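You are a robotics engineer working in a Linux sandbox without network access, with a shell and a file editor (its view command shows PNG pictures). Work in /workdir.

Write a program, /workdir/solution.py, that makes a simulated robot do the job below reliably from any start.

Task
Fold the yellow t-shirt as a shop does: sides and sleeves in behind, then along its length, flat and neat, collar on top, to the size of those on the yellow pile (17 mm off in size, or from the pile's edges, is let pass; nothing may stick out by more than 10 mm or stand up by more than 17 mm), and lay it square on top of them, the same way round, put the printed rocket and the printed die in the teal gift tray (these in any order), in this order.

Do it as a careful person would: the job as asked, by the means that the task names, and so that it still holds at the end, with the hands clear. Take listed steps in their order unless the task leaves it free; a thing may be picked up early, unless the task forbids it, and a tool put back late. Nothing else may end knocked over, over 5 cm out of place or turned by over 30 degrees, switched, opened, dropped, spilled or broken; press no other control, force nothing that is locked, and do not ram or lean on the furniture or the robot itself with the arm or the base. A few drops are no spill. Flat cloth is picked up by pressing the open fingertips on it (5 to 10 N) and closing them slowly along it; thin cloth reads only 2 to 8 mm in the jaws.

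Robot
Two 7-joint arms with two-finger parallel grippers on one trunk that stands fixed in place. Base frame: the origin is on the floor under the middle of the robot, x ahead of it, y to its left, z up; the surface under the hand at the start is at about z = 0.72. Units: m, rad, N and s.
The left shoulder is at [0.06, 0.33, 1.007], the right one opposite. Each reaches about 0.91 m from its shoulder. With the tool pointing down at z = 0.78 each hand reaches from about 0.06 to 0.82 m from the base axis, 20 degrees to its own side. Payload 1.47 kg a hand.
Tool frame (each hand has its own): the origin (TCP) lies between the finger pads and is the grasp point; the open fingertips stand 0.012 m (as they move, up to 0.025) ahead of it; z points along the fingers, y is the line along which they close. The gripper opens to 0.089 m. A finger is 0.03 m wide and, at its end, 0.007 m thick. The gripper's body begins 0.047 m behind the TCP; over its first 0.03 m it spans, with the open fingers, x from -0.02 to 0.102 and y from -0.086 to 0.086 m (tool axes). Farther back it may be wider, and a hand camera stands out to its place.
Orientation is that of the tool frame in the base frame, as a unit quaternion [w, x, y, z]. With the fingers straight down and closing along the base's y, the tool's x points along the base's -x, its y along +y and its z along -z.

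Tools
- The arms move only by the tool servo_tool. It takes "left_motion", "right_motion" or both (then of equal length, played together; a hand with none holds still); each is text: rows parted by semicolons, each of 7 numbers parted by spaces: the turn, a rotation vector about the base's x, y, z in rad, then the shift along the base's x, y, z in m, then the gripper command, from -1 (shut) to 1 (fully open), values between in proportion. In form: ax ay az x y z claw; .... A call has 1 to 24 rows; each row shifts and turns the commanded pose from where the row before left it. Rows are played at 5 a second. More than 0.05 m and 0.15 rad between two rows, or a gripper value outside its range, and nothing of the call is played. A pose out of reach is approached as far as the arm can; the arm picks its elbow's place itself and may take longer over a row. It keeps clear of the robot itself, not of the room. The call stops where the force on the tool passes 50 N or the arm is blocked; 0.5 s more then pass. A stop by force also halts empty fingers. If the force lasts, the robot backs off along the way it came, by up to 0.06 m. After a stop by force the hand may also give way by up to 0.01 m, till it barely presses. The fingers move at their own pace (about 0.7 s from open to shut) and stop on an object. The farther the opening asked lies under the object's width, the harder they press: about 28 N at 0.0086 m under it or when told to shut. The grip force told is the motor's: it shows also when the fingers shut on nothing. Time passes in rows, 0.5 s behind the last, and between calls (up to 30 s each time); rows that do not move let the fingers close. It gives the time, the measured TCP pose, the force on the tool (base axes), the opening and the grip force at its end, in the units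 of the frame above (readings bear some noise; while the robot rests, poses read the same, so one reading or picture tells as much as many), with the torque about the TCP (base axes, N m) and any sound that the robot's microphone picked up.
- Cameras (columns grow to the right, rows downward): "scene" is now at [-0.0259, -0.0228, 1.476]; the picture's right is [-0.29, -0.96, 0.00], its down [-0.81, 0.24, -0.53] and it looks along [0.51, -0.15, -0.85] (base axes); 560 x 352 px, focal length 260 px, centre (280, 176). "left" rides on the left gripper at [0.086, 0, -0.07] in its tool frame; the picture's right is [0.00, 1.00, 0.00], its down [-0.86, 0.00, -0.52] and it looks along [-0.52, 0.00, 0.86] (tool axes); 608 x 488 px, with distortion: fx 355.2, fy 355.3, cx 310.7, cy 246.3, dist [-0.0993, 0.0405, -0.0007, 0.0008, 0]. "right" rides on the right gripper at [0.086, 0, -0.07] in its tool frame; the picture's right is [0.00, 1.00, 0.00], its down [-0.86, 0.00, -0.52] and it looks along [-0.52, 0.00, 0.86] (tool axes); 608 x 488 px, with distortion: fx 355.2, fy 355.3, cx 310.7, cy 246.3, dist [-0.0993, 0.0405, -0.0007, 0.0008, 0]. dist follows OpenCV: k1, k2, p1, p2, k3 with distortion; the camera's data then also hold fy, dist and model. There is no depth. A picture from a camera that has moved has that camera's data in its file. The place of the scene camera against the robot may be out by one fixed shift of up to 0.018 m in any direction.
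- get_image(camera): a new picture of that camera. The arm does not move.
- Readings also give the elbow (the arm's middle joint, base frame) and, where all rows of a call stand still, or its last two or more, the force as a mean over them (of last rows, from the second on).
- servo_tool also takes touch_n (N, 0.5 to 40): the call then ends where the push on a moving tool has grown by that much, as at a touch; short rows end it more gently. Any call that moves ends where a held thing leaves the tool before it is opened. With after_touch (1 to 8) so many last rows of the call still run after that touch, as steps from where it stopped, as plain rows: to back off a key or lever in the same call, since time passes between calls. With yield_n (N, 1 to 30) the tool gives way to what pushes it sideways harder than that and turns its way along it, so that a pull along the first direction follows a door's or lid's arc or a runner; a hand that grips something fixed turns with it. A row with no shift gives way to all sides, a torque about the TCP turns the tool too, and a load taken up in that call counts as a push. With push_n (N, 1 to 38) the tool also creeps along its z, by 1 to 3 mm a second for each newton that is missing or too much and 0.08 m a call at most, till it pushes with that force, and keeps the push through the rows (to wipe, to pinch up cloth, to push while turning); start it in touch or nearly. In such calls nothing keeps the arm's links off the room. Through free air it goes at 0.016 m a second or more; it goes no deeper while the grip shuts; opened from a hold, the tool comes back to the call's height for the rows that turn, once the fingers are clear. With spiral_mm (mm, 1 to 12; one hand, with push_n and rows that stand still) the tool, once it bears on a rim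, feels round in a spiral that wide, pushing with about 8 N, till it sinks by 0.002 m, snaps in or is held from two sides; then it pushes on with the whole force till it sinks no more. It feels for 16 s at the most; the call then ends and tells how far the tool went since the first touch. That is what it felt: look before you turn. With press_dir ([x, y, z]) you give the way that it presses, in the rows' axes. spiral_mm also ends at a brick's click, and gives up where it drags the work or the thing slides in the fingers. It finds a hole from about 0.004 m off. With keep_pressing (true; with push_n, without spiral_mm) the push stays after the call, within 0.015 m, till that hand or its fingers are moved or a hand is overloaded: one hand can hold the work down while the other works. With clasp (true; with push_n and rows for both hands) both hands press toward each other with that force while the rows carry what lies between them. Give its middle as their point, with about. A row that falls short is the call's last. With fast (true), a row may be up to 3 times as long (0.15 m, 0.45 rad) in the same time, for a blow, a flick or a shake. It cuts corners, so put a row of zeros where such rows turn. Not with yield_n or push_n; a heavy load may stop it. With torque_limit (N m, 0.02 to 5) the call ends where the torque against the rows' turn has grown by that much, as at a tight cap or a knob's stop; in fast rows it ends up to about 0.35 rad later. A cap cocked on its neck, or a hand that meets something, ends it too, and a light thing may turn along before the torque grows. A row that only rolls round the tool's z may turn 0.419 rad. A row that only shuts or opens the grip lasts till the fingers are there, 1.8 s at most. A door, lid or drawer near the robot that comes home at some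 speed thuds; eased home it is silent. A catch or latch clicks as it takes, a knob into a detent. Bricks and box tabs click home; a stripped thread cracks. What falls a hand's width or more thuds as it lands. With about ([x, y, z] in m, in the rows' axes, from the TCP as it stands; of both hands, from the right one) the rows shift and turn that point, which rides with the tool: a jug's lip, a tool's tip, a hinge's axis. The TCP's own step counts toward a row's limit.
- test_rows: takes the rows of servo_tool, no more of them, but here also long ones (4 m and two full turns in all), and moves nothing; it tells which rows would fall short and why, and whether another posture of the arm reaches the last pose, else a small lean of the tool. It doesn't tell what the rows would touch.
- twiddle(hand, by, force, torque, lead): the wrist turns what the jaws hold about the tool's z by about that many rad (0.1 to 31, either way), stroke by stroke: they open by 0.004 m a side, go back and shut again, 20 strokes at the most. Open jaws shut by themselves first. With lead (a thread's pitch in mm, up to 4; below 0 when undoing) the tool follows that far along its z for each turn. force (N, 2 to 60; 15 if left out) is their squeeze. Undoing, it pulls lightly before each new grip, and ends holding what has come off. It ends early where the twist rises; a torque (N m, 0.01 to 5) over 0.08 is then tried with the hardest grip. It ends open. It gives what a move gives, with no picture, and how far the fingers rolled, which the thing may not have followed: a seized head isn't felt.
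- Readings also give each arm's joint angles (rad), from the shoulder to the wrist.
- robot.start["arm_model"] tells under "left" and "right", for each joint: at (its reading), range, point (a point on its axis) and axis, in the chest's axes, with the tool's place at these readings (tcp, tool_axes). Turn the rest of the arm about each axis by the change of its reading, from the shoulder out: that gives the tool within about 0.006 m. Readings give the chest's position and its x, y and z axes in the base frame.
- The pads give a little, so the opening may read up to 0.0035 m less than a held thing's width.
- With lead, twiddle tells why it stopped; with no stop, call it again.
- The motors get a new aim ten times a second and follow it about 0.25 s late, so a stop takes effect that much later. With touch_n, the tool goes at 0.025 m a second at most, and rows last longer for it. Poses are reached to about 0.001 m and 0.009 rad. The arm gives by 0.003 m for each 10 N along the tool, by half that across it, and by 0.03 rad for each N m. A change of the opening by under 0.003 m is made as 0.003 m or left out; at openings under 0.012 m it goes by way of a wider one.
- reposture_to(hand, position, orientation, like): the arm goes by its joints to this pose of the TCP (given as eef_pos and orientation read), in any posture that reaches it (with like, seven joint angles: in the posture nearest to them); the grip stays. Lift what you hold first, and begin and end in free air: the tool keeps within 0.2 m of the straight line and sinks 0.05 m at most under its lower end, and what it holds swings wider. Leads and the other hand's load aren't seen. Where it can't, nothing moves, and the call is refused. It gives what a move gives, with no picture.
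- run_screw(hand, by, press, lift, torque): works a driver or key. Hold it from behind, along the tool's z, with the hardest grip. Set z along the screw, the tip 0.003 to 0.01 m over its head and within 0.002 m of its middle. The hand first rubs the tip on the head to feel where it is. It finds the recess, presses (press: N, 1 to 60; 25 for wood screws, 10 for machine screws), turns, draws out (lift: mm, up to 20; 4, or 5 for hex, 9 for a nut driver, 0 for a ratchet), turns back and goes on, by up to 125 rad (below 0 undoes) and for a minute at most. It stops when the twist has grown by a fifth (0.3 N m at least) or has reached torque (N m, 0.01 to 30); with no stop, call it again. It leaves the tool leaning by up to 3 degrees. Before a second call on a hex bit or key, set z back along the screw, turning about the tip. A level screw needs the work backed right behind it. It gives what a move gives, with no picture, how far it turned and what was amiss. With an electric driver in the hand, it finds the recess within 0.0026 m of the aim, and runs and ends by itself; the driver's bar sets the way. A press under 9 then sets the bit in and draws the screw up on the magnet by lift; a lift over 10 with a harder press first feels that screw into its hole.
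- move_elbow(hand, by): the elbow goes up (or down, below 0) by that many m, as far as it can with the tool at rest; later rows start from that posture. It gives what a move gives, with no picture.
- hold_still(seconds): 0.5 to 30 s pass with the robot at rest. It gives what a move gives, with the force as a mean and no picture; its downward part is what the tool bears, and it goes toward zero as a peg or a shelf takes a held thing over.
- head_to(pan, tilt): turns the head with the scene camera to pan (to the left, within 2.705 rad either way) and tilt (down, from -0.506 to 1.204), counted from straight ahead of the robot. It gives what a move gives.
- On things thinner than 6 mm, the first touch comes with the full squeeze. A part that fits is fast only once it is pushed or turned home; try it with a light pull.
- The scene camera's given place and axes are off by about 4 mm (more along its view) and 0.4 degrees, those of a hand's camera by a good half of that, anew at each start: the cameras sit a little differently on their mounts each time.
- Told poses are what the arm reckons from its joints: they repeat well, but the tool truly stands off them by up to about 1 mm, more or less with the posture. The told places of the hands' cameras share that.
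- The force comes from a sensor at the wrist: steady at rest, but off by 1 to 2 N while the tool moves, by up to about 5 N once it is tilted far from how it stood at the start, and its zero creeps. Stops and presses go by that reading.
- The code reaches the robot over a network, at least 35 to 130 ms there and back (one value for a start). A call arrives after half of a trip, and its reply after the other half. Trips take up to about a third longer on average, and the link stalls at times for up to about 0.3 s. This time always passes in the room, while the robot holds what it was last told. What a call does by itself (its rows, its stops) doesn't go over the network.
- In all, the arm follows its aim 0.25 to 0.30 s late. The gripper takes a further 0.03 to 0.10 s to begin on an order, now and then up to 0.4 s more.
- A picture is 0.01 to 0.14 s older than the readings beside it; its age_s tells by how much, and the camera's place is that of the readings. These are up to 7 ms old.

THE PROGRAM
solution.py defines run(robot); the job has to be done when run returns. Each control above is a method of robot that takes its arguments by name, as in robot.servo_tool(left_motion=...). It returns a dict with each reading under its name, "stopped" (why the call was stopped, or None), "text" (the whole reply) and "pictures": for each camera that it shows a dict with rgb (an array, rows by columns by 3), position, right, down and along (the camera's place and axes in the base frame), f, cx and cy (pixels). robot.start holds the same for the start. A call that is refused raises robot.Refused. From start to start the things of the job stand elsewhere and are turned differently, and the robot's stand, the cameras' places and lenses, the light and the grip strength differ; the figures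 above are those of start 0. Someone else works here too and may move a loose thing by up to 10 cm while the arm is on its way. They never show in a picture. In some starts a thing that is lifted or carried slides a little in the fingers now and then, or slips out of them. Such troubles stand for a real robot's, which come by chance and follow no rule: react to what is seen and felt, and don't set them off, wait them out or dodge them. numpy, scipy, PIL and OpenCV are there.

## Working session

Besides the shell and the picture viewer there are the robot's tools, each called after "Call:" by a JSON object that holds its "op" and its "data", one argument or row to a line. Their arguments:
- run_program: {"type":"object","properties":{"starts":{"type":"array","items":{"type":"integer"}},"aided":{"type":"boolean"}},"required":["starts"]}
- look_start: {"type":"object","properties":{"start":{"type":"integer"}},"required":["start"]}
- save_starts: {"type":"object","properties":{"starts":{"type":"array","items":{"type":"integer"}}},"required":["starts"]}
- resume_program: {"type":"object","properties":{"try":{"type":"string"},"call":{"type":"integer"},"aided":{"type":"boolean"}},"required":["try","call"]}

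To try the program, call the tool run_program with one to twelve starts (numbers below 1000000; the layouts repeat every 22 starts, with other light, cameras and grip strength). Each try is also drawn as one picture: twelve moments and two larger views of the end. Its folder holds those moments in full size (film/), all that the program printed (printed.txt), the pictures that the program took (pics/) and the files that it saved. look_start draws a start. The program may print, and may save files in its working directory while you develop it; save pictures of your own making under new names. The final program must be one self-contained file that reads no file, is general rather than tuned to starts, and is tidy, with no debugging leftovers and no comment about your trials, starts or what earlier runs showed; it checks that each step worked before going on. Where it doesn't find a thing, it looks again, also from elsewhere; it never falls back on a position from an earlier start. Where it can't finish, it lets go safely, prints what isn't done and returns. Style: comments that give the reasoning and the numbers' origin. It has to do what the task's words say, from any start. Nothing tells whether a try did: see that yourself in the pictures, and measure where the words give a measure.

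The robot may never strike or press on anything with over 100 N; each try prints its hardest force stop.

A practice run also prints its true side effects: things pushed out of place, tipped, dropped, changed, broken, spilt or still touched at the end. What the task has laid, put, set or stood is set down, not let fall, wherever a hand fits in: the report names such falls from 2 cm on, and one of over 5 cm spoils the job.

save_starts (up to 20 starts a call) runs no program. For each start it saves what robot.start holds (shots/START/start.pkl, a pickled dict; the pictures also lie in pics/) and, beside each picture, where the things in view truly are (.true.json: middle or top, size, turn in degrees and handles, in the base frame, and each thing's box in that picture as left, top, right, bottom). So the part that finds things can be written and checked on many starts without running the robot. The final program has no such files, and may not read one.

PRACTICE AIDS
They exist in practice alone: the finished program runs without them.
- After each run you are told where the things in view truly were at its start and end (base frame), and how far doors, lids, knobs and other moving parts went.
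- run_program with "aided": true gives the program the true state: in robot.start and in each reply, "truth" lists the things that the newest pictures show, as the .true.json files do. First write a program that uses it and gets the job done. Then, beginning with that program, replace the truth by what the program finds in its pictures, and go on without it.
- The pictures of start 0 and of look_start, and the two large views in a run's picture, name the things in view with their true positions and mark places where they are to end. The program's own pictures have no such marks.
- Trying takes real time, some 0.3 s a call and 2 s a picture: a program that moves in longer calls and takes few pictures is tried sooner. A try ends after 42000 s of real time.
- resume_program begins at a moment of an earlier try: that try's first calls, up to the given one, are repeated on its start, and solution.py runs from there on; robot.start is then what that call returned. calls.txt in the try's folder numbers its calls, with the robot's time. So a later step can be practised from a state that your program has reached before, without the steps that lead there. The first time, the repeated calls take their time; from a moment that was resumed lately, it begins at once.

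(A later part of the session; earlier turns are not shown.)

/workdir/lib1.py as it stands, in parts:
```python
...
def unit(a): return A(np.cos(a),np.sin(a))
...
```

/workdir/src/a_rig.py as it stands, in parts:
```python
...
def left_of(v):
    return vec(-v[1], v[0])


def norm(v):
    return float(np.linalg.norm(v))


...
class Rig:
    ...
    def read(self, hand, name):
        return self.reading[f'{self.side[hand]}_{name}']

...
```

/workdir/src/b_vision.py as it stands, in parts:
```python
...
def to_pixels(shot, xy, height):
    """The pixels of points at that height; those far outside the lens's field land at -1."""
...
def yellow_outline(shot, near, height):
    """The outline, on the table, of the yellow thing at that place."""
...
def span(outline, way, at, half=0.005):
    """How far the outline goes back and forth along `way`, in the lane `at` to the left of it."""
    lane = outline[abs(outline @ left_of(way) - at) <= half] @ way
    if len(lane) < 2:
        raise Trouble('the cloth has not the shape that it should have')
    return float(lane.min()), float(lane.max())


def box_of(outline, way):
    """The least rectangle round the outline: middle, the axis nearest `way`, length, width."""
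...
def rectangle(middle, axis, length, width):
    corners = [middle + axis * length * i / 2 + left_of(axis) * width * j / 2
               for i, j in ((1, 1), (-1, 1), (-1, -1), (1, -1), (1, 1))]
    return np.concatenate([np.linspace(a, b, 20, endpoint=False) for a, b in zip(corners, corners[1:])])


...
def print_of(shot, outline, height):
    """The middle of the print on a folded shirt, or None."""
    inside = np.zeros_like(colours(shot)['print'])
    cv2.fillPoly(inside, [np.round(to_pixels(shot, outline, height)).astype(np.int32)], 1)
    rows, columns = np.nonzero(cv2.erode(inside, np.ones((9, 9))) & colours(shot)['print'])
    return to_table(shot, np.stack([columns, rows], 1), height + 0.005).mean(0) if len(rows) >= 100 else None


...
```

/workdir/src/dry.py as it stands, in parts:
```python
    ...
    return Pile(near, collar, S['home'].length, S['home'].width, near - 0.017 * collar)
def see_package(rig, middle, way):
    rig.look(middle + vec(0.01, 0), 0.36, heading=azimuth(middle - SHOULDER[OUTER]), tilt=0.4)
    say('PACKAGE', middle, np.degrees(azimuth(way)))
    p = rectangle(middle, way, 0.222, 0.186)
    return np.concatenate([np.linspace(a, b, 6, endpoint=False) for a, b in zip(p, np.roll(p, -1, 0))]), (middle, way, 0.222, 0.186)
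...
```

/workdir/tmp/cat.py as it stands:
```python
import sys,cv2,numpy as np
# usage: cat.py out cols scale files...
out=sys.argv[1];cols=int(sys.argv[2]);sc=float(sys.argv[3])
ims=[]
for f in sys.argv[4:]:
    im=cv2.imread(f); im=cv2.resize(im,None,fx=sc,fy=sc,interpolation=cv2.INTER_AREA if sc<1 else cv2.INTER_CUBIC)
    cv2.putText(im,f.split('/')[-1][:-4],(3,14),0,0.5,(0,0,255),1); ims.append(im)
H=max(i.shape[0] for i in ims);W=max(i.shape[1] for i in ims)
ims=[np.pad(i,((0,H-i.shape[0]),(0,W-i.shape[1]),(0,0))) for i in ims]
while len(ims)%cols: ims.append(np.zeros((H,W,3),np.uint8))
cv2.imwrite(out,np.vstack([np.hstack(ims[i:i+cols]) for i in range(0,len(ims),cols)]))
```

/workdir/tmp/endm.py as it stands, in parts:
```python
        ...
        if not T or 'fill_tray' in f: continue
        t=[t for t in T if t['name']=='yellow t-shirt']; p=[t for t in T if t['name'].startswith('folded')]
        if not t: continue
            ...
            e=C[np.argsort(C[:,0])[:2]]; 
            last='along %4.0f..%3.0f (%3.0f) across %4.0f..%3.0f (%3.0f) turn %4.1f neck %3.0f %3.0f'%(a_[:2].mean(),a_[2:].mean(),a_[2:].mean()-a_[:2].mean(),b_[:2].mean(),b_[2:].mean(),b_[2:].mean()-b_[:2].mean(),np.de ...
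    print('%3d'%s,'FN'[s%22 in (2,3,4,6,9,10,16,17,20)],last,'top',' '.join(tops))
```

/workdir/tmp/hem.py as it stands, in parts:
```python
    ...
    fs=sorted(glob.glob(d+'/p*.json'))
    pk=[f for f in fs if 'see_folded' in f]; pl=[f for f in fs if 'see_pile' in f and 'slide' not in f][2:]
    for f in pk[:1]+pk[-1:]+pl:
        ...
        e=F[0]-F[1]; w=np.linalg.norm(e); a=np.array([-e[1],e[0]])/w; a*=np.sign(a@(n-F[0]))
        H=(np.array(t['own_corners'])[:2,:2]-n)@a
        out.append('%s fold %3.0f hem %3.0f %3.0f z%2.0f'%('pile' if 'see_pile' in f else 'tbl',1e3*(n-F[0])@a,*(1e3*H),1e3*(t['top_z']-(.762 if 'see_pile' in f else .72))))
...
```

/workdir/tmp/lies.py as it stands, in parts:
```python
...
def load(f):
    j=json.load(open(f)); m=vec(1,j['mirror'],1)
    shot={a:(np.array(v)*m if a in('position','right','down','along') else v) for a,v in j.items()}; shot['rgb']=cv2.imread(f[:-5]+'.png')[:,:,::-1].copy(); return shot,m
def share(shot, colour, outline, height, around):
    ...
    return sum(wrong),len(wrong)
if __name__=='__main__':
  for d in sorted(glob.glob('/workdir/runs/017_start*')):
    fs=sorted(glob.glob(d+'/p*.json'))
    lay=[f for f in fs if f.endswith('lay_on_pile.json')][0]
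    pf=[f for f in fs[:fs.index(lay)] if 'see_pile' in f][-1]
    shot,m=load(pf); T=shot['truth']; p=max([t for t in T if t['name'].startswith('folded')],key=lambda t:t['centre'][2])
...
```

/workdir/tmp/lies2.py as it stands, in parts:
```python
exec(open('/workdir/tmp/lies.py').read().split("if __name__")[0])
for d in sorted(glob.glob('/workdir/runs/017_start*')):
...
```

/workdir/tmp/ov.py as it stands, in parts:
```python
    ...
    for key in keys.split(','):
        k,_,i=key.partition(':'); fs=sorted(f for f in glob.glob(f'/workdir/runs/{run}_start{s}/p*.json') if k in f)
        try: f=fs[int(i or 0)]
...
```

View /workdir/tmp/o.png

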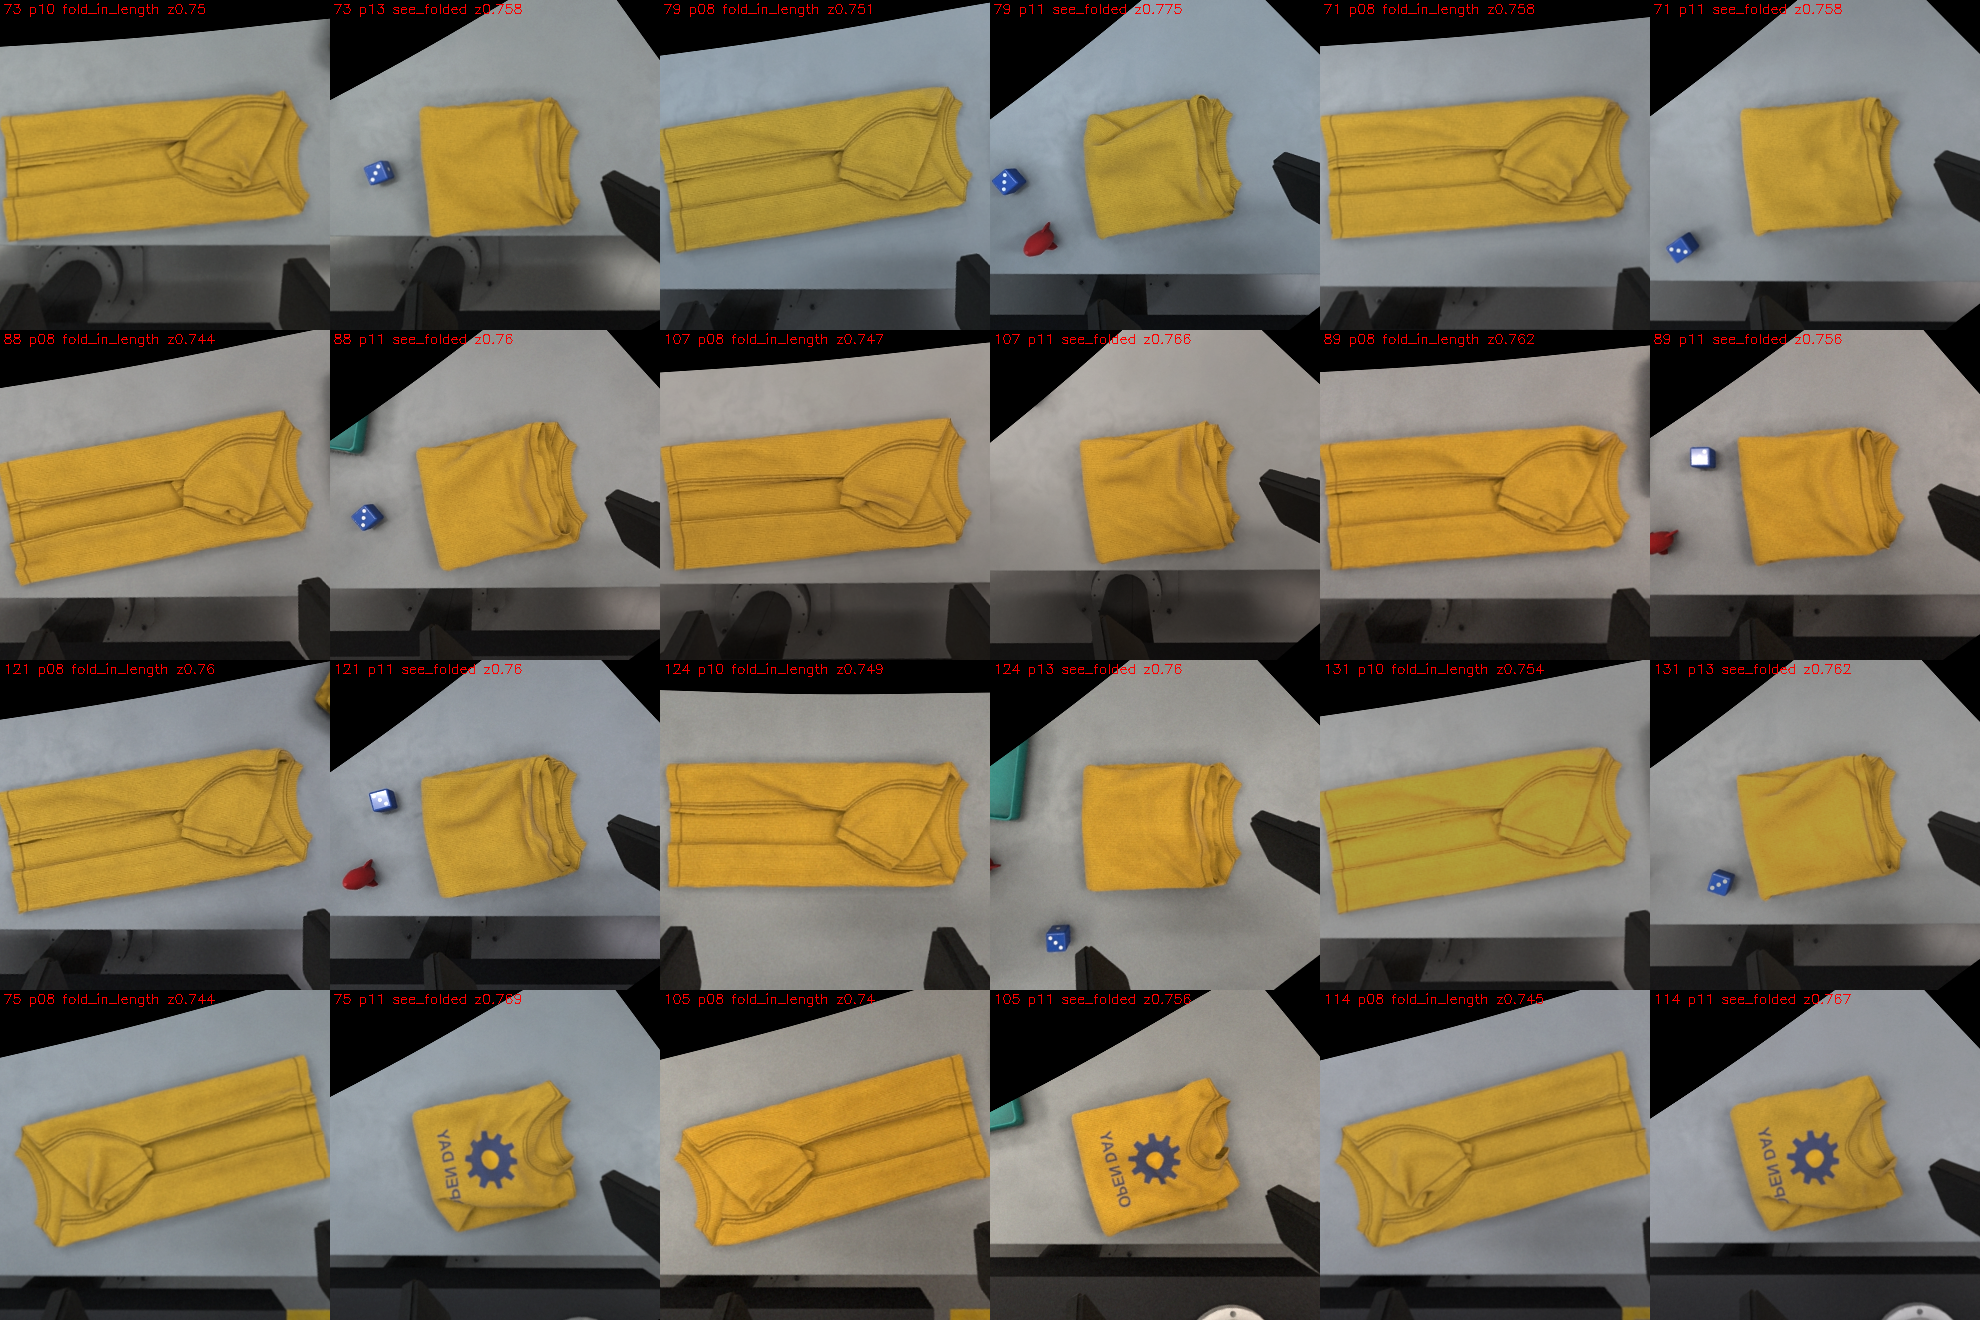

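```bash
cd /workdir && cat > tmp/op3.py <<'EOF'
import sys,glob,re,numpy as np
for run in sys.argv[1:]:
  for d in sorted(glob.glob(f'/workdir/runs/{run}_start*'),key=lambda d:(int(d.split('start')[-1])%22 in (2,3,4,6,9,10,16,17,20))):
    s=int(d.split('start')[-1]); L=open(d+'/log.txt').read().split('\n')
    def P(l): return np.array([float(v) for v in re.search(r'\[([^\]]*)\]',l).group(1).split()])
    ks=[k for k,l in enumerate(L) if re.search(r'fold_in_length\.carry n=',l)]
    if len(ks)<3: continue
    pin={}
    for l in L[:ks[0]]:
        m=re.match(r'\s+([io]) \[',l)
        if m: pin[m.group(1)]=P(l)
    st=[(P(L[k+1]),P(L[k+2])) for k in ks]
    a=pin['i'][3]-np.pi-np.pi/2; along=np.array([np.cos(a),np.sin(a)]); away=np.array([-along[1],along[0]])
    s0=(pin['i'][:2]+pin['o'][:2])/2
    print(run,s,'FN'[s%22 in (2,3,4,6,9,10,16,17,20)],'skew %3.0f dist %3.0f'%(1e3*(pin['o'][:2]-pin['i'][:2])@along,1e3*np.linalg.norm(pin['o'][:2]-pin['i'][:2])),' | '.join('%4.0f %3.0f h%3.0f'%(1e3*((i[:2]+o[:2])/2-s0)@along,1e3*((i[:2]+o[:2])/2-s0)@away,1e3*i[2]) for i,o in st))
EOF
python3 tmp/op3.py 017 018
```

```text
017 27 F skew   1 dist 145 -141   0 h171 |   86  -0 h100 |  151  -7 h 27
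017 1 F skew   2 dist 145 -140   0 h170 |   86  -0 h100 |  161  -7 h 26
017 37 F skew   2 dist 140 -139   1 h170 |   86   0 h102 |  160 -11 h 28
017 56 F skew   9 dist 147 -140   0 h170 |   87  -0 h101 |  170 -13 h 27
017 8 F skew  10 dist 141 -139   1 h171 |   85   0 h102 |  163  -2 h 27
017 28 N skew   1 dist 145 -139  -0 h171 |   59   1 h102 |  129   6 h 27
017 4 N skew  -1 dist 139 -140   1 h170 |   60  -0 h101 |  129   2 h 28
017 47 N skew   5 dist 138 -140  -0 h171 |   60  -0 h101 |  136   6 h 27
017 2 N skew   0 dist 141 -139  -0 h170 |   59  -0 h102 |  137  -4 h 27
017 38 N skew   1 dist 137 -140   0 h170 |   60   1 h102 |  125  12 h 26
017 20 N skew   1 dist 135 -140   0 h169 |   59   1 h100 |  134  -2 h 26
017 54 N skew  -4 dist 139 -140  -1 h170 |   60   0 h101 |  143   6 h 29
018 131 F skew   1 dist 142 -140   1 h169 |   76  -0 h 99 |  129   9 h 26
018 73 F skew  -2 dist 142 -139   1 h168 |   75   1 h 99 |  156  -7 h 25
018 107 F skew   2 dist 144 -140   0 h170 |   73   1 h101 |  127  -5 h 26
018 124 F skew   2 dist 143 -140   1 h169 |   75  -1 h 99 |  130   1 h 25
018 79 F skew   2 dist 146 -140  -0 h169 |   74   0 h101 |  149   1 h 26
018 71 F skew   1 dist 144 -140  -0 h170 |   74   1 h101 |  142   5 h 27
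018 89 F skew  -2 dist 147 -140  -0 h170 |   75  -0 h101 |  141   1 h 26
018 88 F skew   1 dist 143 -140   0 h169 |   74   1 h100 |  139  11 h 25
018 121 F skew   3 dist 140 -140   1 h170 |   75   0 h101 |  132   7 h 26
018 75 N skew  10 dist 148 -141  -0 h169 |   60   1 h101 |  124  -9 h 27
018 105 N skew  14 dist 148 -140  -1 h169 |   60   1 h100 |  116 -22 h 25
018 114 N skew  13 dist 151 -141  -0 h170 |   59   0 h100 |  117 -31 h 27
```

```bash
cd /workdir && python3 tmp/cat.py tmp/o.png 4 0.75 $(for s in 79 107 131 88 71 73; do ls runs/018_start$s/p*fold_in_length.png | tail -2; done)
```

```text
(no output)
```

View /workdir/tmp/o.png

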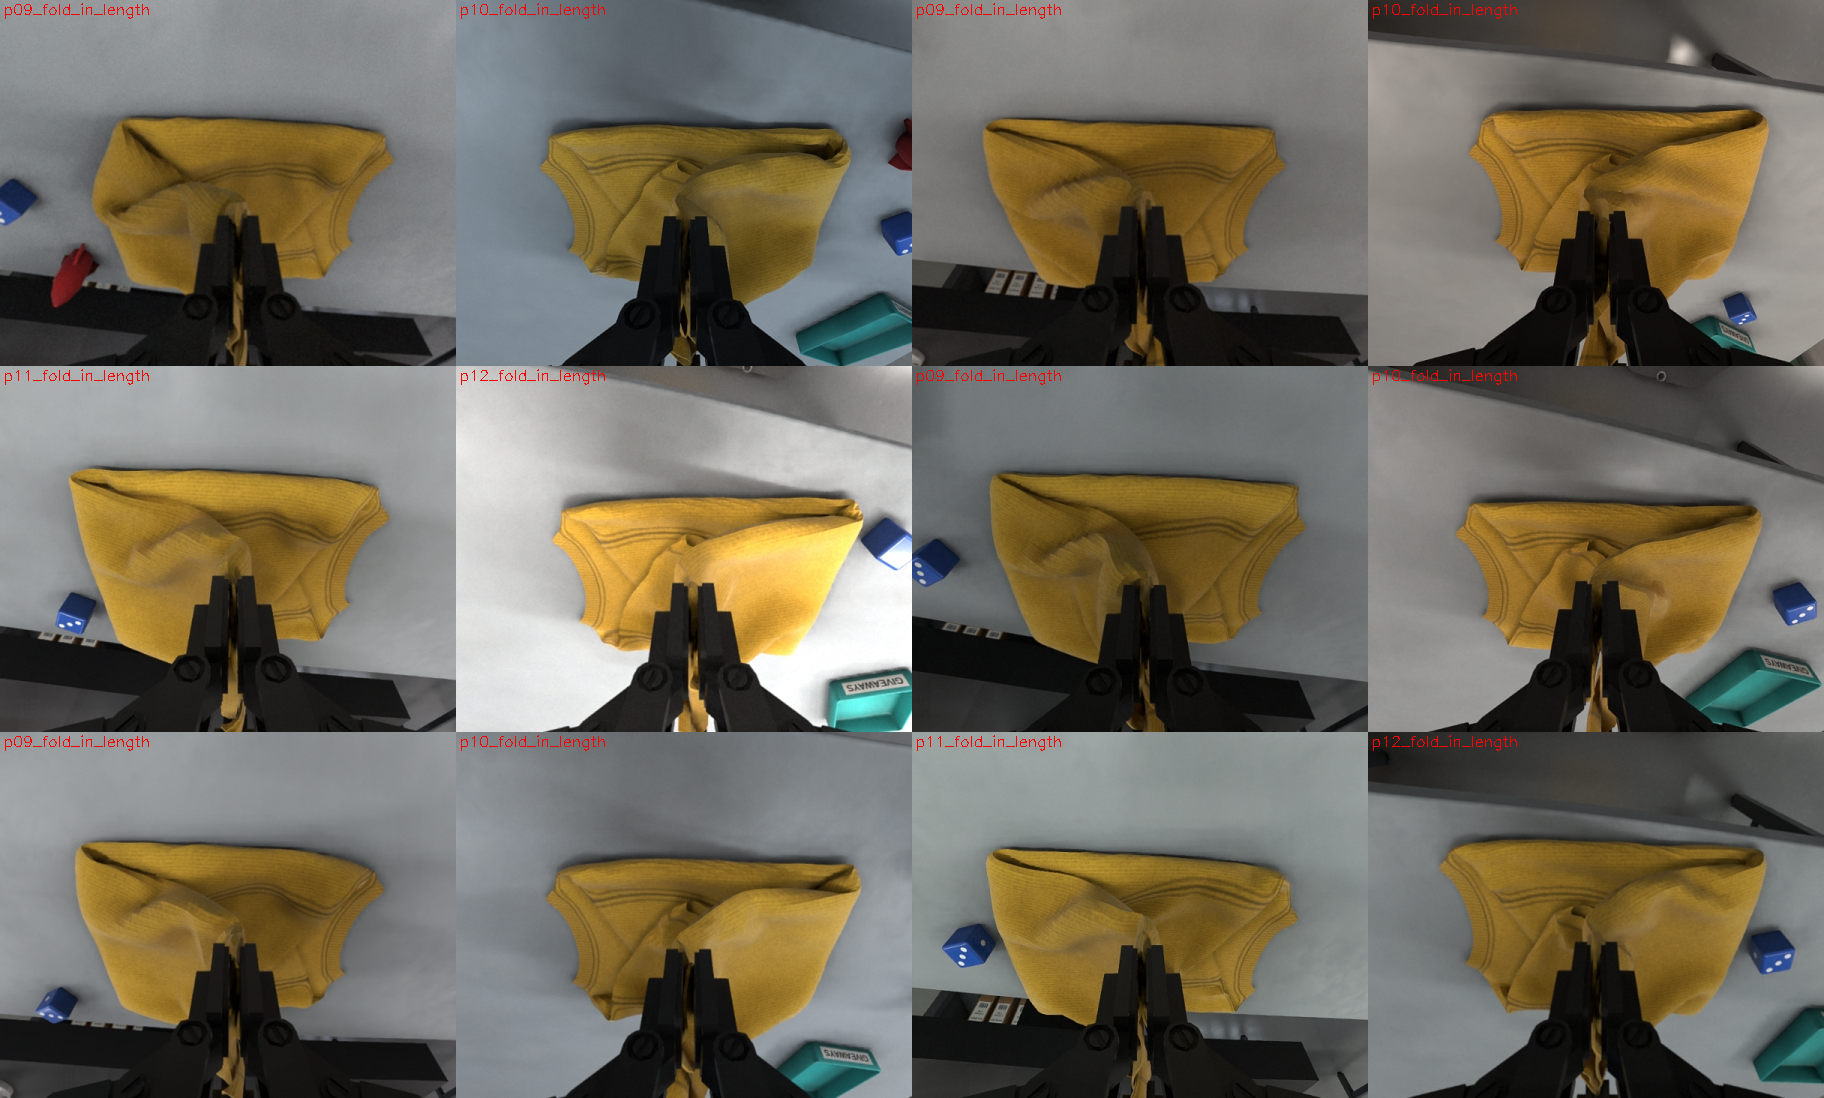

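```bash
cd /workdir && cat > tmp/op3b.py <<'EOF'
exec(open('/workdir/tmp/lies.py').read().split("if __name__")[0])
import re
for run in sys.argv[1:]:
  for d in sorted(glob.glob(f'/workdir/runs/{run}_start*'),key=lambda d:(int(d.split('start')[-1])%22 in (2,3,4,6,9,10,16,17,20))):
    s=int(d.split('start')[-1]); L=open(d+'/log.txt').read().split('\n')
    def P(l): return np.array([float(v) for v in re.search(r'\[([^\]]*)\]',l).group(1).split()])
    ks=[k for k,l in enumerate(L) if re.search(r'fold_in_length\.carry n=',l)]
    pin={}
    for l in L[:ks[0]]:
        m=re.match(r'\s+([io]) \[',l)
        if m: pin[m.group(1)]=P(l)
    a=pin['i'][3]-np.pi-np.pi/2; along=unit(a); away=left_of(along); s0=(pin['i'][:2]+pin['o'][:2])/2
    fs=sorted(glob.glob(d+'/p*.json')); f3=[f for f in fs if 'fold_in_length' in f]; f4=[f for f in fs if 'see_folded' in f or 'see_package' in f][0]
    out=[]
    for f,t in ((f3[0],0),(f3[1],.07),(f3[2],-.07),(f4,.07),(f4,-.07)):
        o=yellow_outline(load(f)[0],s0+along*.1,.01)-s0
        try: a_,b_=span(o,along,t,.008); out.append('%4.0f..%3.0f'%(1e3*a_,1e3*(o@along).max()))
        except Trouble: out.append('?')
    print(run,s,'FN'[s%22 in (2,3,4,6,9,10,16,17,20)],'flat',out[0],'| flight i',out[1],'o',out[2],'| done i',out[3],'o',out[4])
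EOF
python3 tmp/op3b.py 017 018
```

```text
017 27 F flat  -26..406 | flight i  -49..184 o  -40..196 | done i  -28..199 o  -25..199
017 1 F flat  -24..413 | flight i  -42..206 o  -41..204 | done i  -21..210 o  -21..210
017 37 F flat  -24..407 | flight i  -39..190 o  -41..203 | done i  -22..206 o  -22..206
017 56 F flat  -21..409 | flight i  -44..202 o  -28..201 | done i  -17..216 o   -4..216
017 8 F flat  -22..413 | flight i  -44..193 o  -33..197 | done i  -25..207 o  -10..207
017 28 N flat  -41..390 | flight i  -51..147 o  -54..156 | done i  -39..179 o  -40..179
017 4 N flat  -41..383 | flight i  -59..152 o  -53..150 | done i  -30..186 o  -38..186
017 47 N flat  -35..390 | flight i  -54..157 o  -47..160 | done i  -37..185 o  -33..185
017 2 N flat  -39..390 | flight i  -47..158 o  -60..159 | done i  -34..190 o  -36..190
017 38 N flat  -41..383 | flight i  -61..149 o  -52..147 | done i  -44..175 o  -44..175
017 20 N flat  -40..390 | flight i  -43..165 o  -43..158 | done i  -33..173 o  -32..173
017 54 N flat  -37..390 | flight i  -45..169 o  -60..167 | done i  -19..195 o  -29..195
018 131 F flat  -21..412 | flight i  -43..192 o  -53..179 | done i  -39..192 o  -33..192
018 73 F flat  -22..416 | flight i  -46..199 o  -44..205 | done i  -23..205 o  -22..205
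018 107 F flat  -26..408 | flight i  -53..183 o  -41..176 | done i  -38..184 o  -33..184
018 124 F flat  -23..406 | flight i  -47..192 o  -40..192 | done i  -38..192 o  -35..192
018 79 F flat  -23..416 | flight i  -24..198 o  -50..187 | done i  -19..198 o  -25..198
018 71 F flat  -23..413 | flight i  -48..189 o  -54..190 | done i  -33..197 o  -27..197
018 89 F flat  -22..414 | flight i  -51..196 o  -53..190 | done i  -36..196 o  -28..196
018 88 F flat  -24..413 | flight i  -49..195 o  -44..186 | done i  -31..201 o  -27..201
018 121 F flat  -24..411 | flight i  -41..193 o  -54..189 | done i  -34..193 o  -32..193
018 75 N flat  -44..380 | flight i  -55..148 o  -45..150 | done i  -44..187 o  -39..187
018 105 N flat  -47..378 | flight i  -61..144 o  -60..140 | done i  -50..180 o  -52..180
018 114 N flat  -47..381 | flight i  -47..145 o  -59..141 | done i  -50..175 o  -50..175
```

```bash
cd /workdir && cat > tmp/fin.py <<'EOF'
"""fin.py out run starts [cols]: last picture of the pile, top view in the top pile shirt's frame (truth) or the seen box (no truth)"""
exec(open('/workdir/tmp/lies.py').read().split("if __name__")[0])
out,run,starts=sys.argv[1:4]; cols=int(sys.argv[4]) if len(sys.argv)>4 else 4; px=460; half=.15; tiles=[]
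for s in starts.split(','):
    fs=[f for f in sorted(glob.glob(f'/workdir/runs/{run}_start{s}/p*.json')) if 'see_pile' in f]
    if not fs: continue
    for f in fs[::-1]:
        shot,m=load(f); T=shot['truth'] or []; p=[t for t in T if t['name'].startswith('folded')]
        if p or not T: break
    if p:
        p=max(p,key=lambda t:t['centre'][2]); c=np.array(p['centre'][:2])*m[:2]; way=unit(np.radians(p['yaw']+90))*m[:2]
    else:
        o=yellow_outline(shot,shot['position'][:2],.058); mk=print_of(shot,o,.058); c=box_of(o,unit(0))[0]; c,way=box_of(o,c-mk if mk is not None else unit(0))[:2]
    u=np.linspace(half,-half,px); g=c+u[:,None,None]*way+u[None,:,None]*left_of(way)
    im=cv2.remap(shot['rgb'][:,:,::-1].copy(),to_pixels(shot,g,.058),None,cv2.INTER_CUBIC); im=np.clip(im*(170/np.percentile(im,85)),0,255).astype(np.uint8)
    P=lambda a,b:(int((half-b)/2/half*px),int((half-a)/2/half*px))
    cv2.rectangle(im,P(.1145,.0945),P(-.1145,-.0945),(255,0,0),1)
    t=[t for t in T if t['name']=='yellow t-shirt']
    if t:
        for q,col in [(q,(0,0,255)) for q in t[0]['corners']]+[(q,(0,160,0)) for q in t[0]['own_corners'][:2]]+[(t[0]['neck'],(255,0,255))]:
            e=np.array(q[:2])*m[:2]-c; cv2.circle(im,P(e@way,e@left_of(way)),3,col,-1)
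    cv2.putText(im,f"{s} top {t[0]['top_z'] if t else ''}",(3,15),0,.55,(0,0,255),1); tiles.append(im)
while len(tiles)%cols: tiles.append(np.zeros((px,px,3),np.uint8))
cv2.imwrite(out,np.vstack([np.hstack(tiles[i:i+cols]) for i in range(0,len(tiles),cols)]))
EOF
python3 tmp/fin.py tmp/o.png 018 73,107,89,121,124,131,75,105,114,88 4
```

```text
(no output)
```

View /workdir/tmp/o.png

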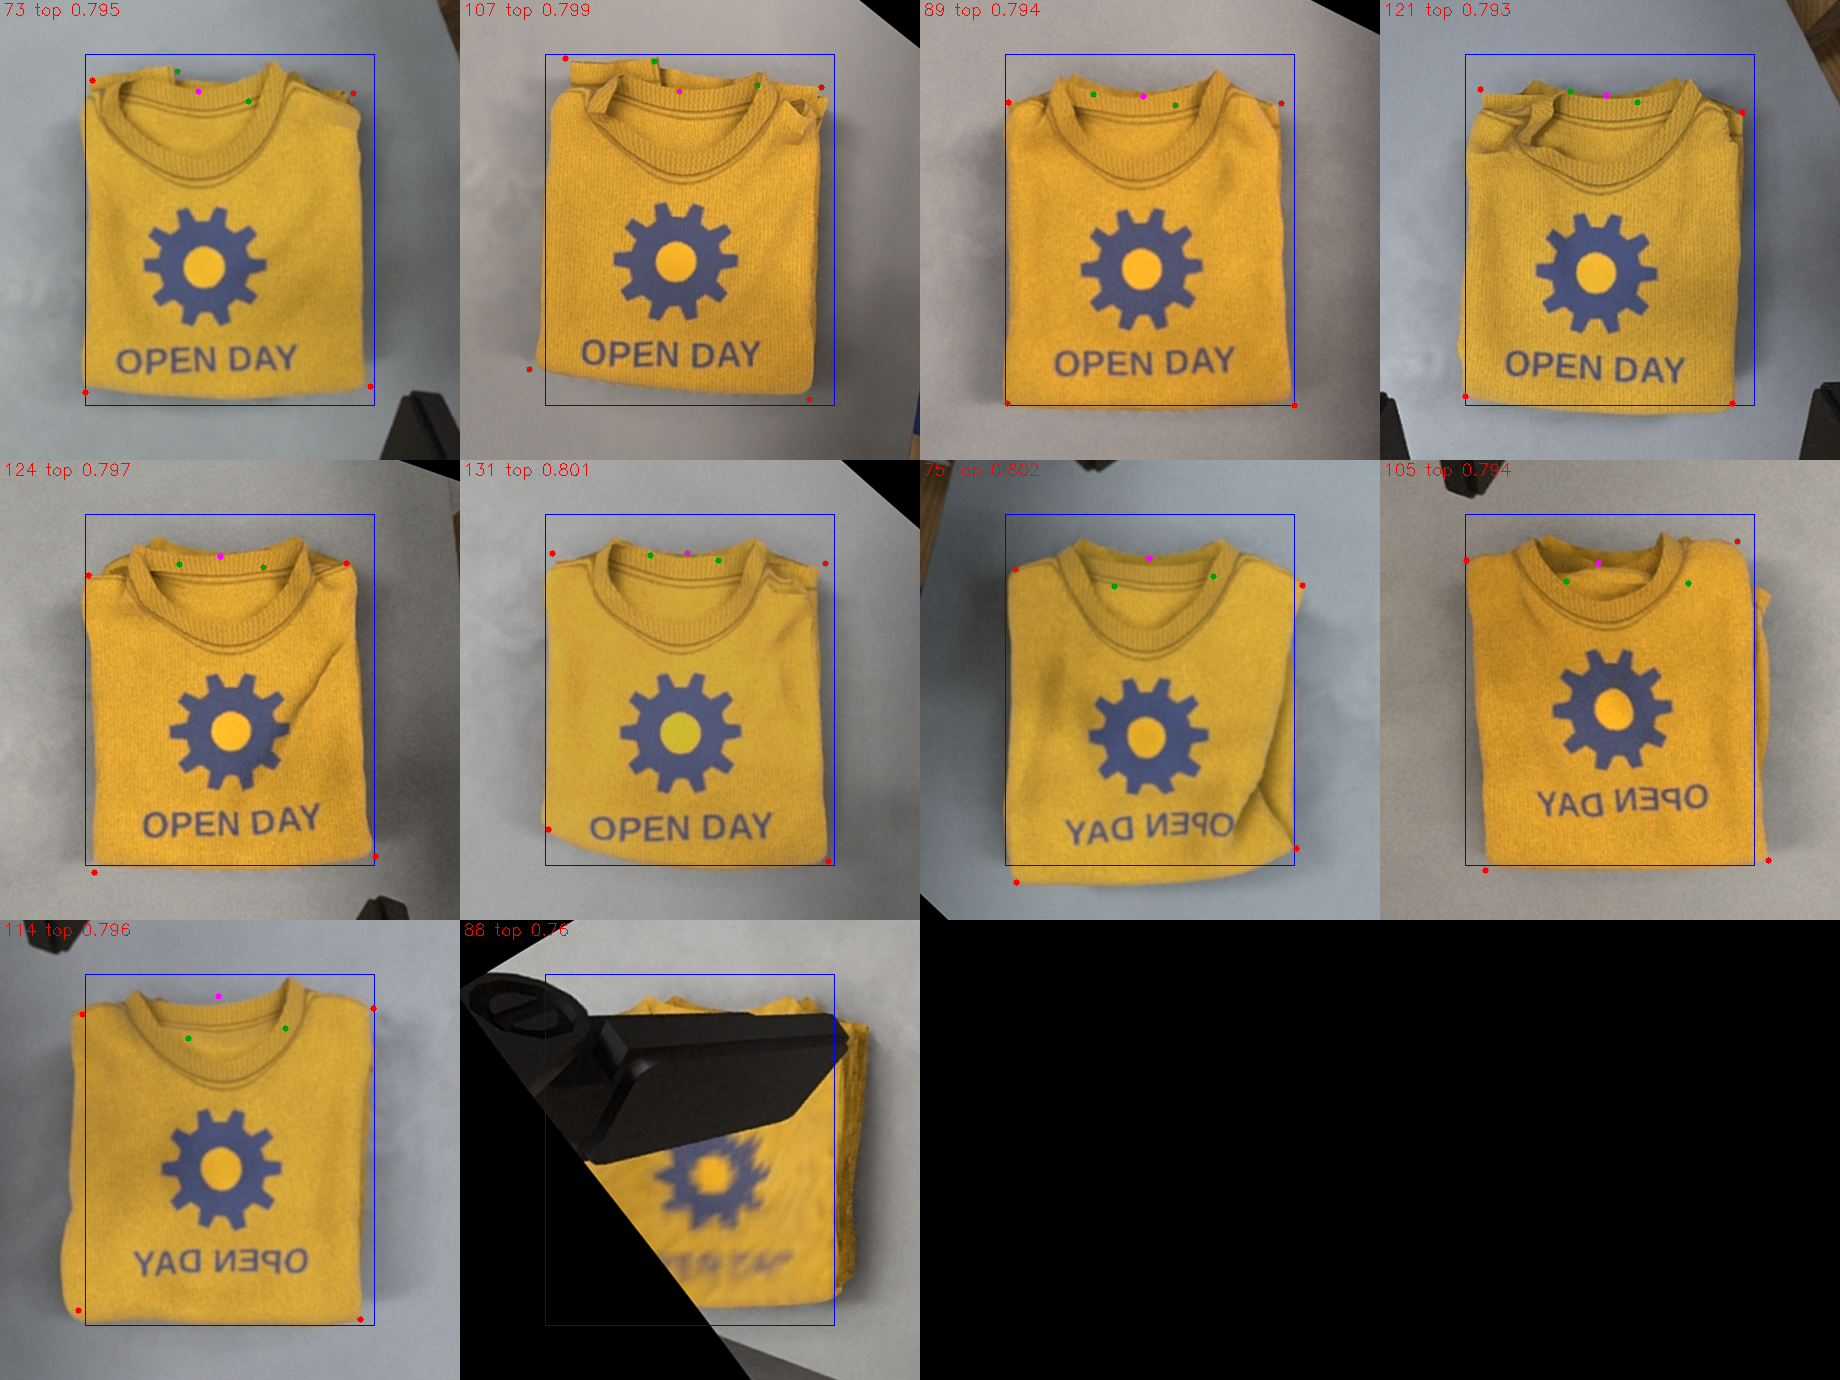

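```bash
cd /workdir && cat > tmp/left.py <<'EOF'
exec(open('/workdir/tmp/lies.py').read().split("if __name__")[0])
import re
tiles=[]
for run,s in [('018',s) for s in (79,71,73,107,89,121,124,131,75,105,114)]+[('017',s) for s in (1,27,8,37,56,2,20)]:
    d=f'/workdir/runs/{run}_start{s}'; fs=sorted(glob.glob(d+'/p*.json'))
    two=[f for f in fs if f.endswith('take_open_end.json')][-2:] if run=='017' else [f for f in fs if f.endswith('lay_on_pile.json')][:2]
    f0=[f for f in fs[:fs.index(two[0])] if 'see_folded' in f or 'see_package' in f][-1]
    sh,m=load(f0); t=[t for t in sh['truth'] if t['name']=='yellow t-shirt'][0]; c=np.array(t['centre'][:2])*m[:2]
    o=yellow_outline(sh,c,.009); mid,ahead,L,W=box_of(o,unit(0.2)); left=left_of(ahead); tip=mid-ahead*L/2
    for f in two:
        sh,m=load(f); px=200; a=np.linspace(.1,-.1,px); b=np.linspace(.1,-.1,px)
        g=tip+a[:,None,None]*ahead+b[None,:,None]*left
        im=cv2.remap(sh['rgb'][:,:,::-1].copy(),to_pixels(sh,g,.002),None,cv2.INTER_LINEAR)
        for k in (0,.02,.04): cv2.line(im,(0,int(100-k*1000)),(px,int(100-k*1000)),(255,0,0),1)
        cv2.putText(im,f'{run} {s}',(3,195),0,.5,(0,0,255),1); tiles.append(im)
cols=8
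while len(tiles)%cols: tiles.append(np.zeros((200,200,3),np.uint8))
cv2.imwrite('/workdir/tmp/o.png',np.vstack([np.hstack(tiles[i:i+cols]) for i in range(0,len(tiles),cols)]))
EOF
python3 tmp/left.py
```

```text
(no output)
```

View /workdir/tmp/o.png

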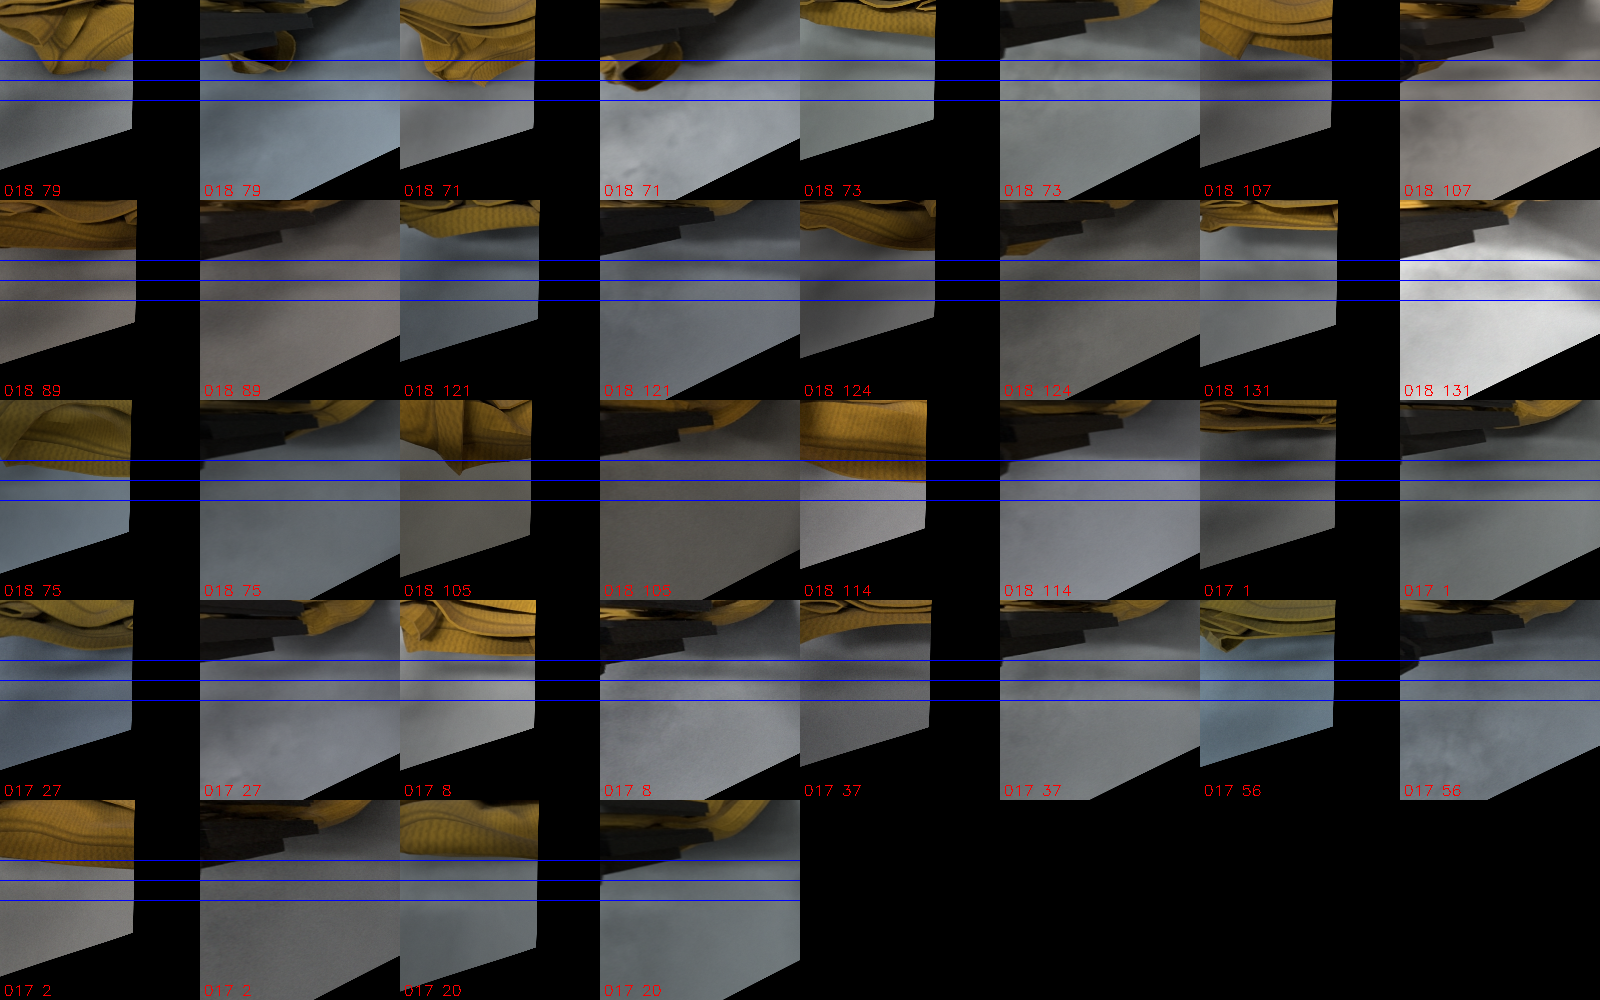

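```bash
cd /workdir && cat > tmp/pin.py <<'EOF'
import sys,glob,re,numpy as np
np.set_printoptions(precision=2,suppress=True,sign=' ')
run,key=sys.argv[1:3]; fam=sys.argv[3] if len(sys.argv)>3 else 'FN'
def P(l): return [np.array([float(v) for v in re.split(r'[ ,]+',g.strip())]) for g in re.findall(r'\[([^\]]*)\]',l)]
for d in sorted(glob.glob(f'/workdir/runs/{run}_start*')):
    s=int(d.split('start')[-1]); L=open(d+'/log.txt').read().split('\n')
    if 'FN'[s%22 in (2,3,4,6,9,10,16,17,20)] not in fam: continue
    for k,l in enumerate(L):
        if key in l and 'pinch n=7' in l:
            h=L[k+1].split()[0]; j=k-1
            while not L[j].strip().startswith(h+' ['): j-=1
            a,Fa,Ta=P(L[j]); b,Fb,Tb=P(L[k+1]); oa=float(re.search(r'o=([\d.]+)',L[j]).group(1)); 
            kk=next(j for j in range(k+2,k+8) if L[j].strip().startswith(h+' [')); ob=float(re.search(r'o=([\d.]+)',L[kk]).group(1))
            t=(b[:2]-a[:2]); t/=np.linalg.norm(t); lf=np.array([-t[1],t[0]])
            print('%3d %s xy %.2f %.2f gap %2.0f z %4.1f>%4.1f tilt %.2f>%.2f side %5.2f Fz %4.1f>%4.1f Fa %4.1f>%4.1f Tl %5.2f>%5.2f Ta %5.2f>%5.2f  => %.1f'%(s,h,*a[:2],1e3*oa,1e3*a[2],1e3*b[2],a[4:6]@t,b[4:6]@t,a[4:6]@lf,Fa[2],Fb[2],Fa[:2]@t,Fb[:2]@t,0,0,0,0,1e3*ob) if 0 else
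                  '%3d %s xy %.2f %5.2f gap %2.0f z %4.1f>%4.1f tilt %.2f>%.2f side %5.2f Fz %4.1f>%4.1f Fa %4.1f>%4.1f T/F mm %4.0f  => %.1f'%(s,h,*a[:2],1e3*oa,1e3*a[2],1e3*b[2],a[4:6]@t,b[4:6]@t,a[4:6]@lf,Fa[2],Fb[2],Fa[:2]@t,Fb[:2]@t,1e3*(-(Ta[:2]*(1 if s%22 not in (2,3,4,6,9,10,16,17,20) else np.array([-1,1])))@lf)/max(Fa[2],1),1e3*ob))
EOF
python3 tmp/pin.py 018 lay_on_pile; python3 tmp/ov.py tmp/o.png 018 73,79,71,107,89,121,124,131 lay_on_pile-see_folded:0 0.14 440 4
```

```text
105 i xy 0.52 -0.15 gap 49 z  3.0> 7.0 tilt 0.10>0.11 side  0.00 Fz  4.6> 7.0 Fa -0.6>-1.9 T/F mm   31  => 4.9
105 o xy 0.56 -0.30 gap 48 z  4.0> 8.0 tilt 0.11>0.11 side  0.00 Fz  4.4> 6.6 Fa  0.4>-0.6 T/F mm    9  => 3.6
105 o xy 0.56 -0.30 gap 60 z  1.0> 8.0 tilt 0.10>0.10 side  0.00 Fz  5.0> 6.7 Fa  0.5>-1.2 T/F mm   27  => 6.8
107 i xy 0.50 -0.02 gap 44 z  5.0> 8.0 tilt 0.11>0.10 side  0.01 Fz  5.6> 5.8 Fa -0.2>-1.5 T/F mm   16  => 4.0
107 i xy 0.50 -0.02 gap 57 z  2.0> 8.0 tilt 0.11>0.10 side  0.01 Fz  5.5> 7.3 Fa -0.1>-1.8 T/F mm   25  => 5.5
107 o xy 0.49 -0.18 gap 46 z  4.0> 8.0 tilt 0.11>0.11 side -0.01 Fz  4.3> 5.9 Fa -1.2>-2.0 T/F mm   56  => 6.4
114 i xy 0.44 -0.10 gap 49 z  3.0> 8.0 tilt 0.10>0.10 side  0.01 Fz  4.6> 6.8 Fa -0.5>-1.8 T/F mm   29  => 3.7
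114 i xy 0.45 -0.10 gap 62 z  0.0> 8.0 tilt 0.10>0.10 side  0.01 Fz  5.5> 7.1 Fa -0.2>-1.6 T/F mm   27  => 5.2
114 o xy 0.45 -0.26 gap 49 z  3.0> 7.0 tilt 0.11>0.10 side  0.00 Fz  5.0> 7.2 Fa -0.5>-1.8 T/F mm   29  => 4.1
114 o xy 0.45 -0.26 gap 62 z  0.0> 8.0 tilt 0.10>0.11 side  0.00 Fz  7.1> 7.5 Fa -2.3>-2.1 T/F mm   -6  => 5.2
121 i xy 0.56 -0.07 gap 63 z  0.0> 9.0 tilt 0.11>0.11 side  0.01 Fz  7.8> 8.0 Fa -1.8>-2.3 T/F mm   13  => 6.5
121 o xy 0.58 -0.22 gap 64 z  1.0> 8.0 tilt 0.11>0.10 side  0.01 Fz  6.6> 7.0 Fa  0.1>-1.6 T/F mm    8  => 6.8
124 i xy 0.53  0.00 gap 53 z  3.0> 8.0 tilt 0.11>0.10 side  0.00 Fz  5.5> 6.3 Fa  0.0>-1.6 T/F mm   30  => 3.2
124 i xy 0.53  0.00 gap 66 z -0.0> 8.0 tilt 0.10>0.10 side -0.00 Fz  7.3> 6.7 Fa -1.9>-1.9 T/F mm   -8  => 6.0
124 o xy 0.51 -0.14 gap 70 z -0.0> 9.0 tilt 0.11>0.10 side -0.01 Fz  4.7> 6.8 Fa -0.2>-1.3 T/F mm   23  => 6.5
131 i xy 0.50 -0.05 gap 54 z  3.0> 8.0 tilt 0.10>0.10 side -0.00 Fz  4.4> 6.5 Fa -0.5>-1.9 T/F mm   28  => 6.9
131 o xy 0.55 -0.18 gap 58 z  2.0> 9.0 tilt 0.10>0.10 side  0.00 Fz  5.1> 6.5 Fa  0.5>-1.8 T/F mm   20  => 0.0
131 o xy 0.55 -0.18 gap 68 z -1.0> 8.0 tilt 0.11>0.10 side  0.00 Fz  5.3> 6.6 Fa  0.0>-1.5 T/F mm   14  => 6.9
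 71 i xy 0.51 -0.02 gap 44 z  4.0> 7.0 tilt 0.11>0.10 side  0.01 Fz  5.2> 6.0 Fa -0.8>-1.8 T/F mm   25  => 5.0
 71 o xy 0.48 -0.17 gap 52 z  4.0>10.0 tilt 0.11>0.10 side  0.00 Fz  5.6> 6.9 Fa -0.1>-1.9 T/F mm   30  => 3.3
 71 o xy 0.48 -0.17 gap 64 z  1.0> 8.0 tilt 0.11>0.10 side -0.00 Fz  4.5> 7.4 Fa -0.1>-2.0 T/F mm   35  => 7.3
 73 i xy 0.57 -0.11 gap 66 z  0.0>10.0 tilt 0.11>0.11 side  0.00 Fz  4.8> 8.6 Fa -1.1>-2.4 T/F mm   31  => 7.3
 73 o xy 0.60 -0.25 gap 54 z  3.0>10.0 tilt 0.11>0.10 side -0.01 Fz  5.5> 7.6 Fa -0.2>-2.2 T/F mm   34  => 6.5
 75 i xy 0.61 -0.12 gap 41 z  5.0> 9.0 tilt 0.11>0.11 side  0.00 Fz  5.2> 6.1 Fa -0.3>-1.1 T/F mm   23  => 4.3
 75 i xy 0.61 -0.12 gap 52 z  3.0> 8.0 tilt 0.10>0.10 side  0.01 Fz  5.4> 6.1 Fa  0.4>-1.8 T/F mm   17  => 5.3
 75 o xy 0.59 -0.27 gap 53 z  5.0>10.0 tilt 0.11>0.11 side  0.00 Fz  5.9> 5.9 Fa -0.5>-1.9 T/F mm   39  => 5.3
 79 i xy 0.56 -0.05 gap 47 z  4.0> 7.0 tilt 0.10>0.10 side  0.01 Fz  4.5> 6.3 Fa -1.4>-2.3 T/F mm   48  => 5.1
 79 o xy 0.54 -0.20 gap 50 z  2.0> 5.0 tilt 0.10>0.11 side -0.00 Fz  7.0> 6.0 Fa -2.1>-1.7 T/F mm  -11  => 4.8
 89 i xy 0.60 -0.10 gap 58 z  1.0> 8.0 tilt 0.11>0.11 side -0.00 Fz  5.4> 6.8 Fa -1.0>-2.0 T/F mm   12  => 7.2
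 89 o xy 0.58 -0.24 gap 61 z  1.0> 8.0 tilt 0.10>0.10 side -0.00 Fz  4.7> 6.7 Fa -0.1>-2.1 T/F mm   33  => 7.2
```

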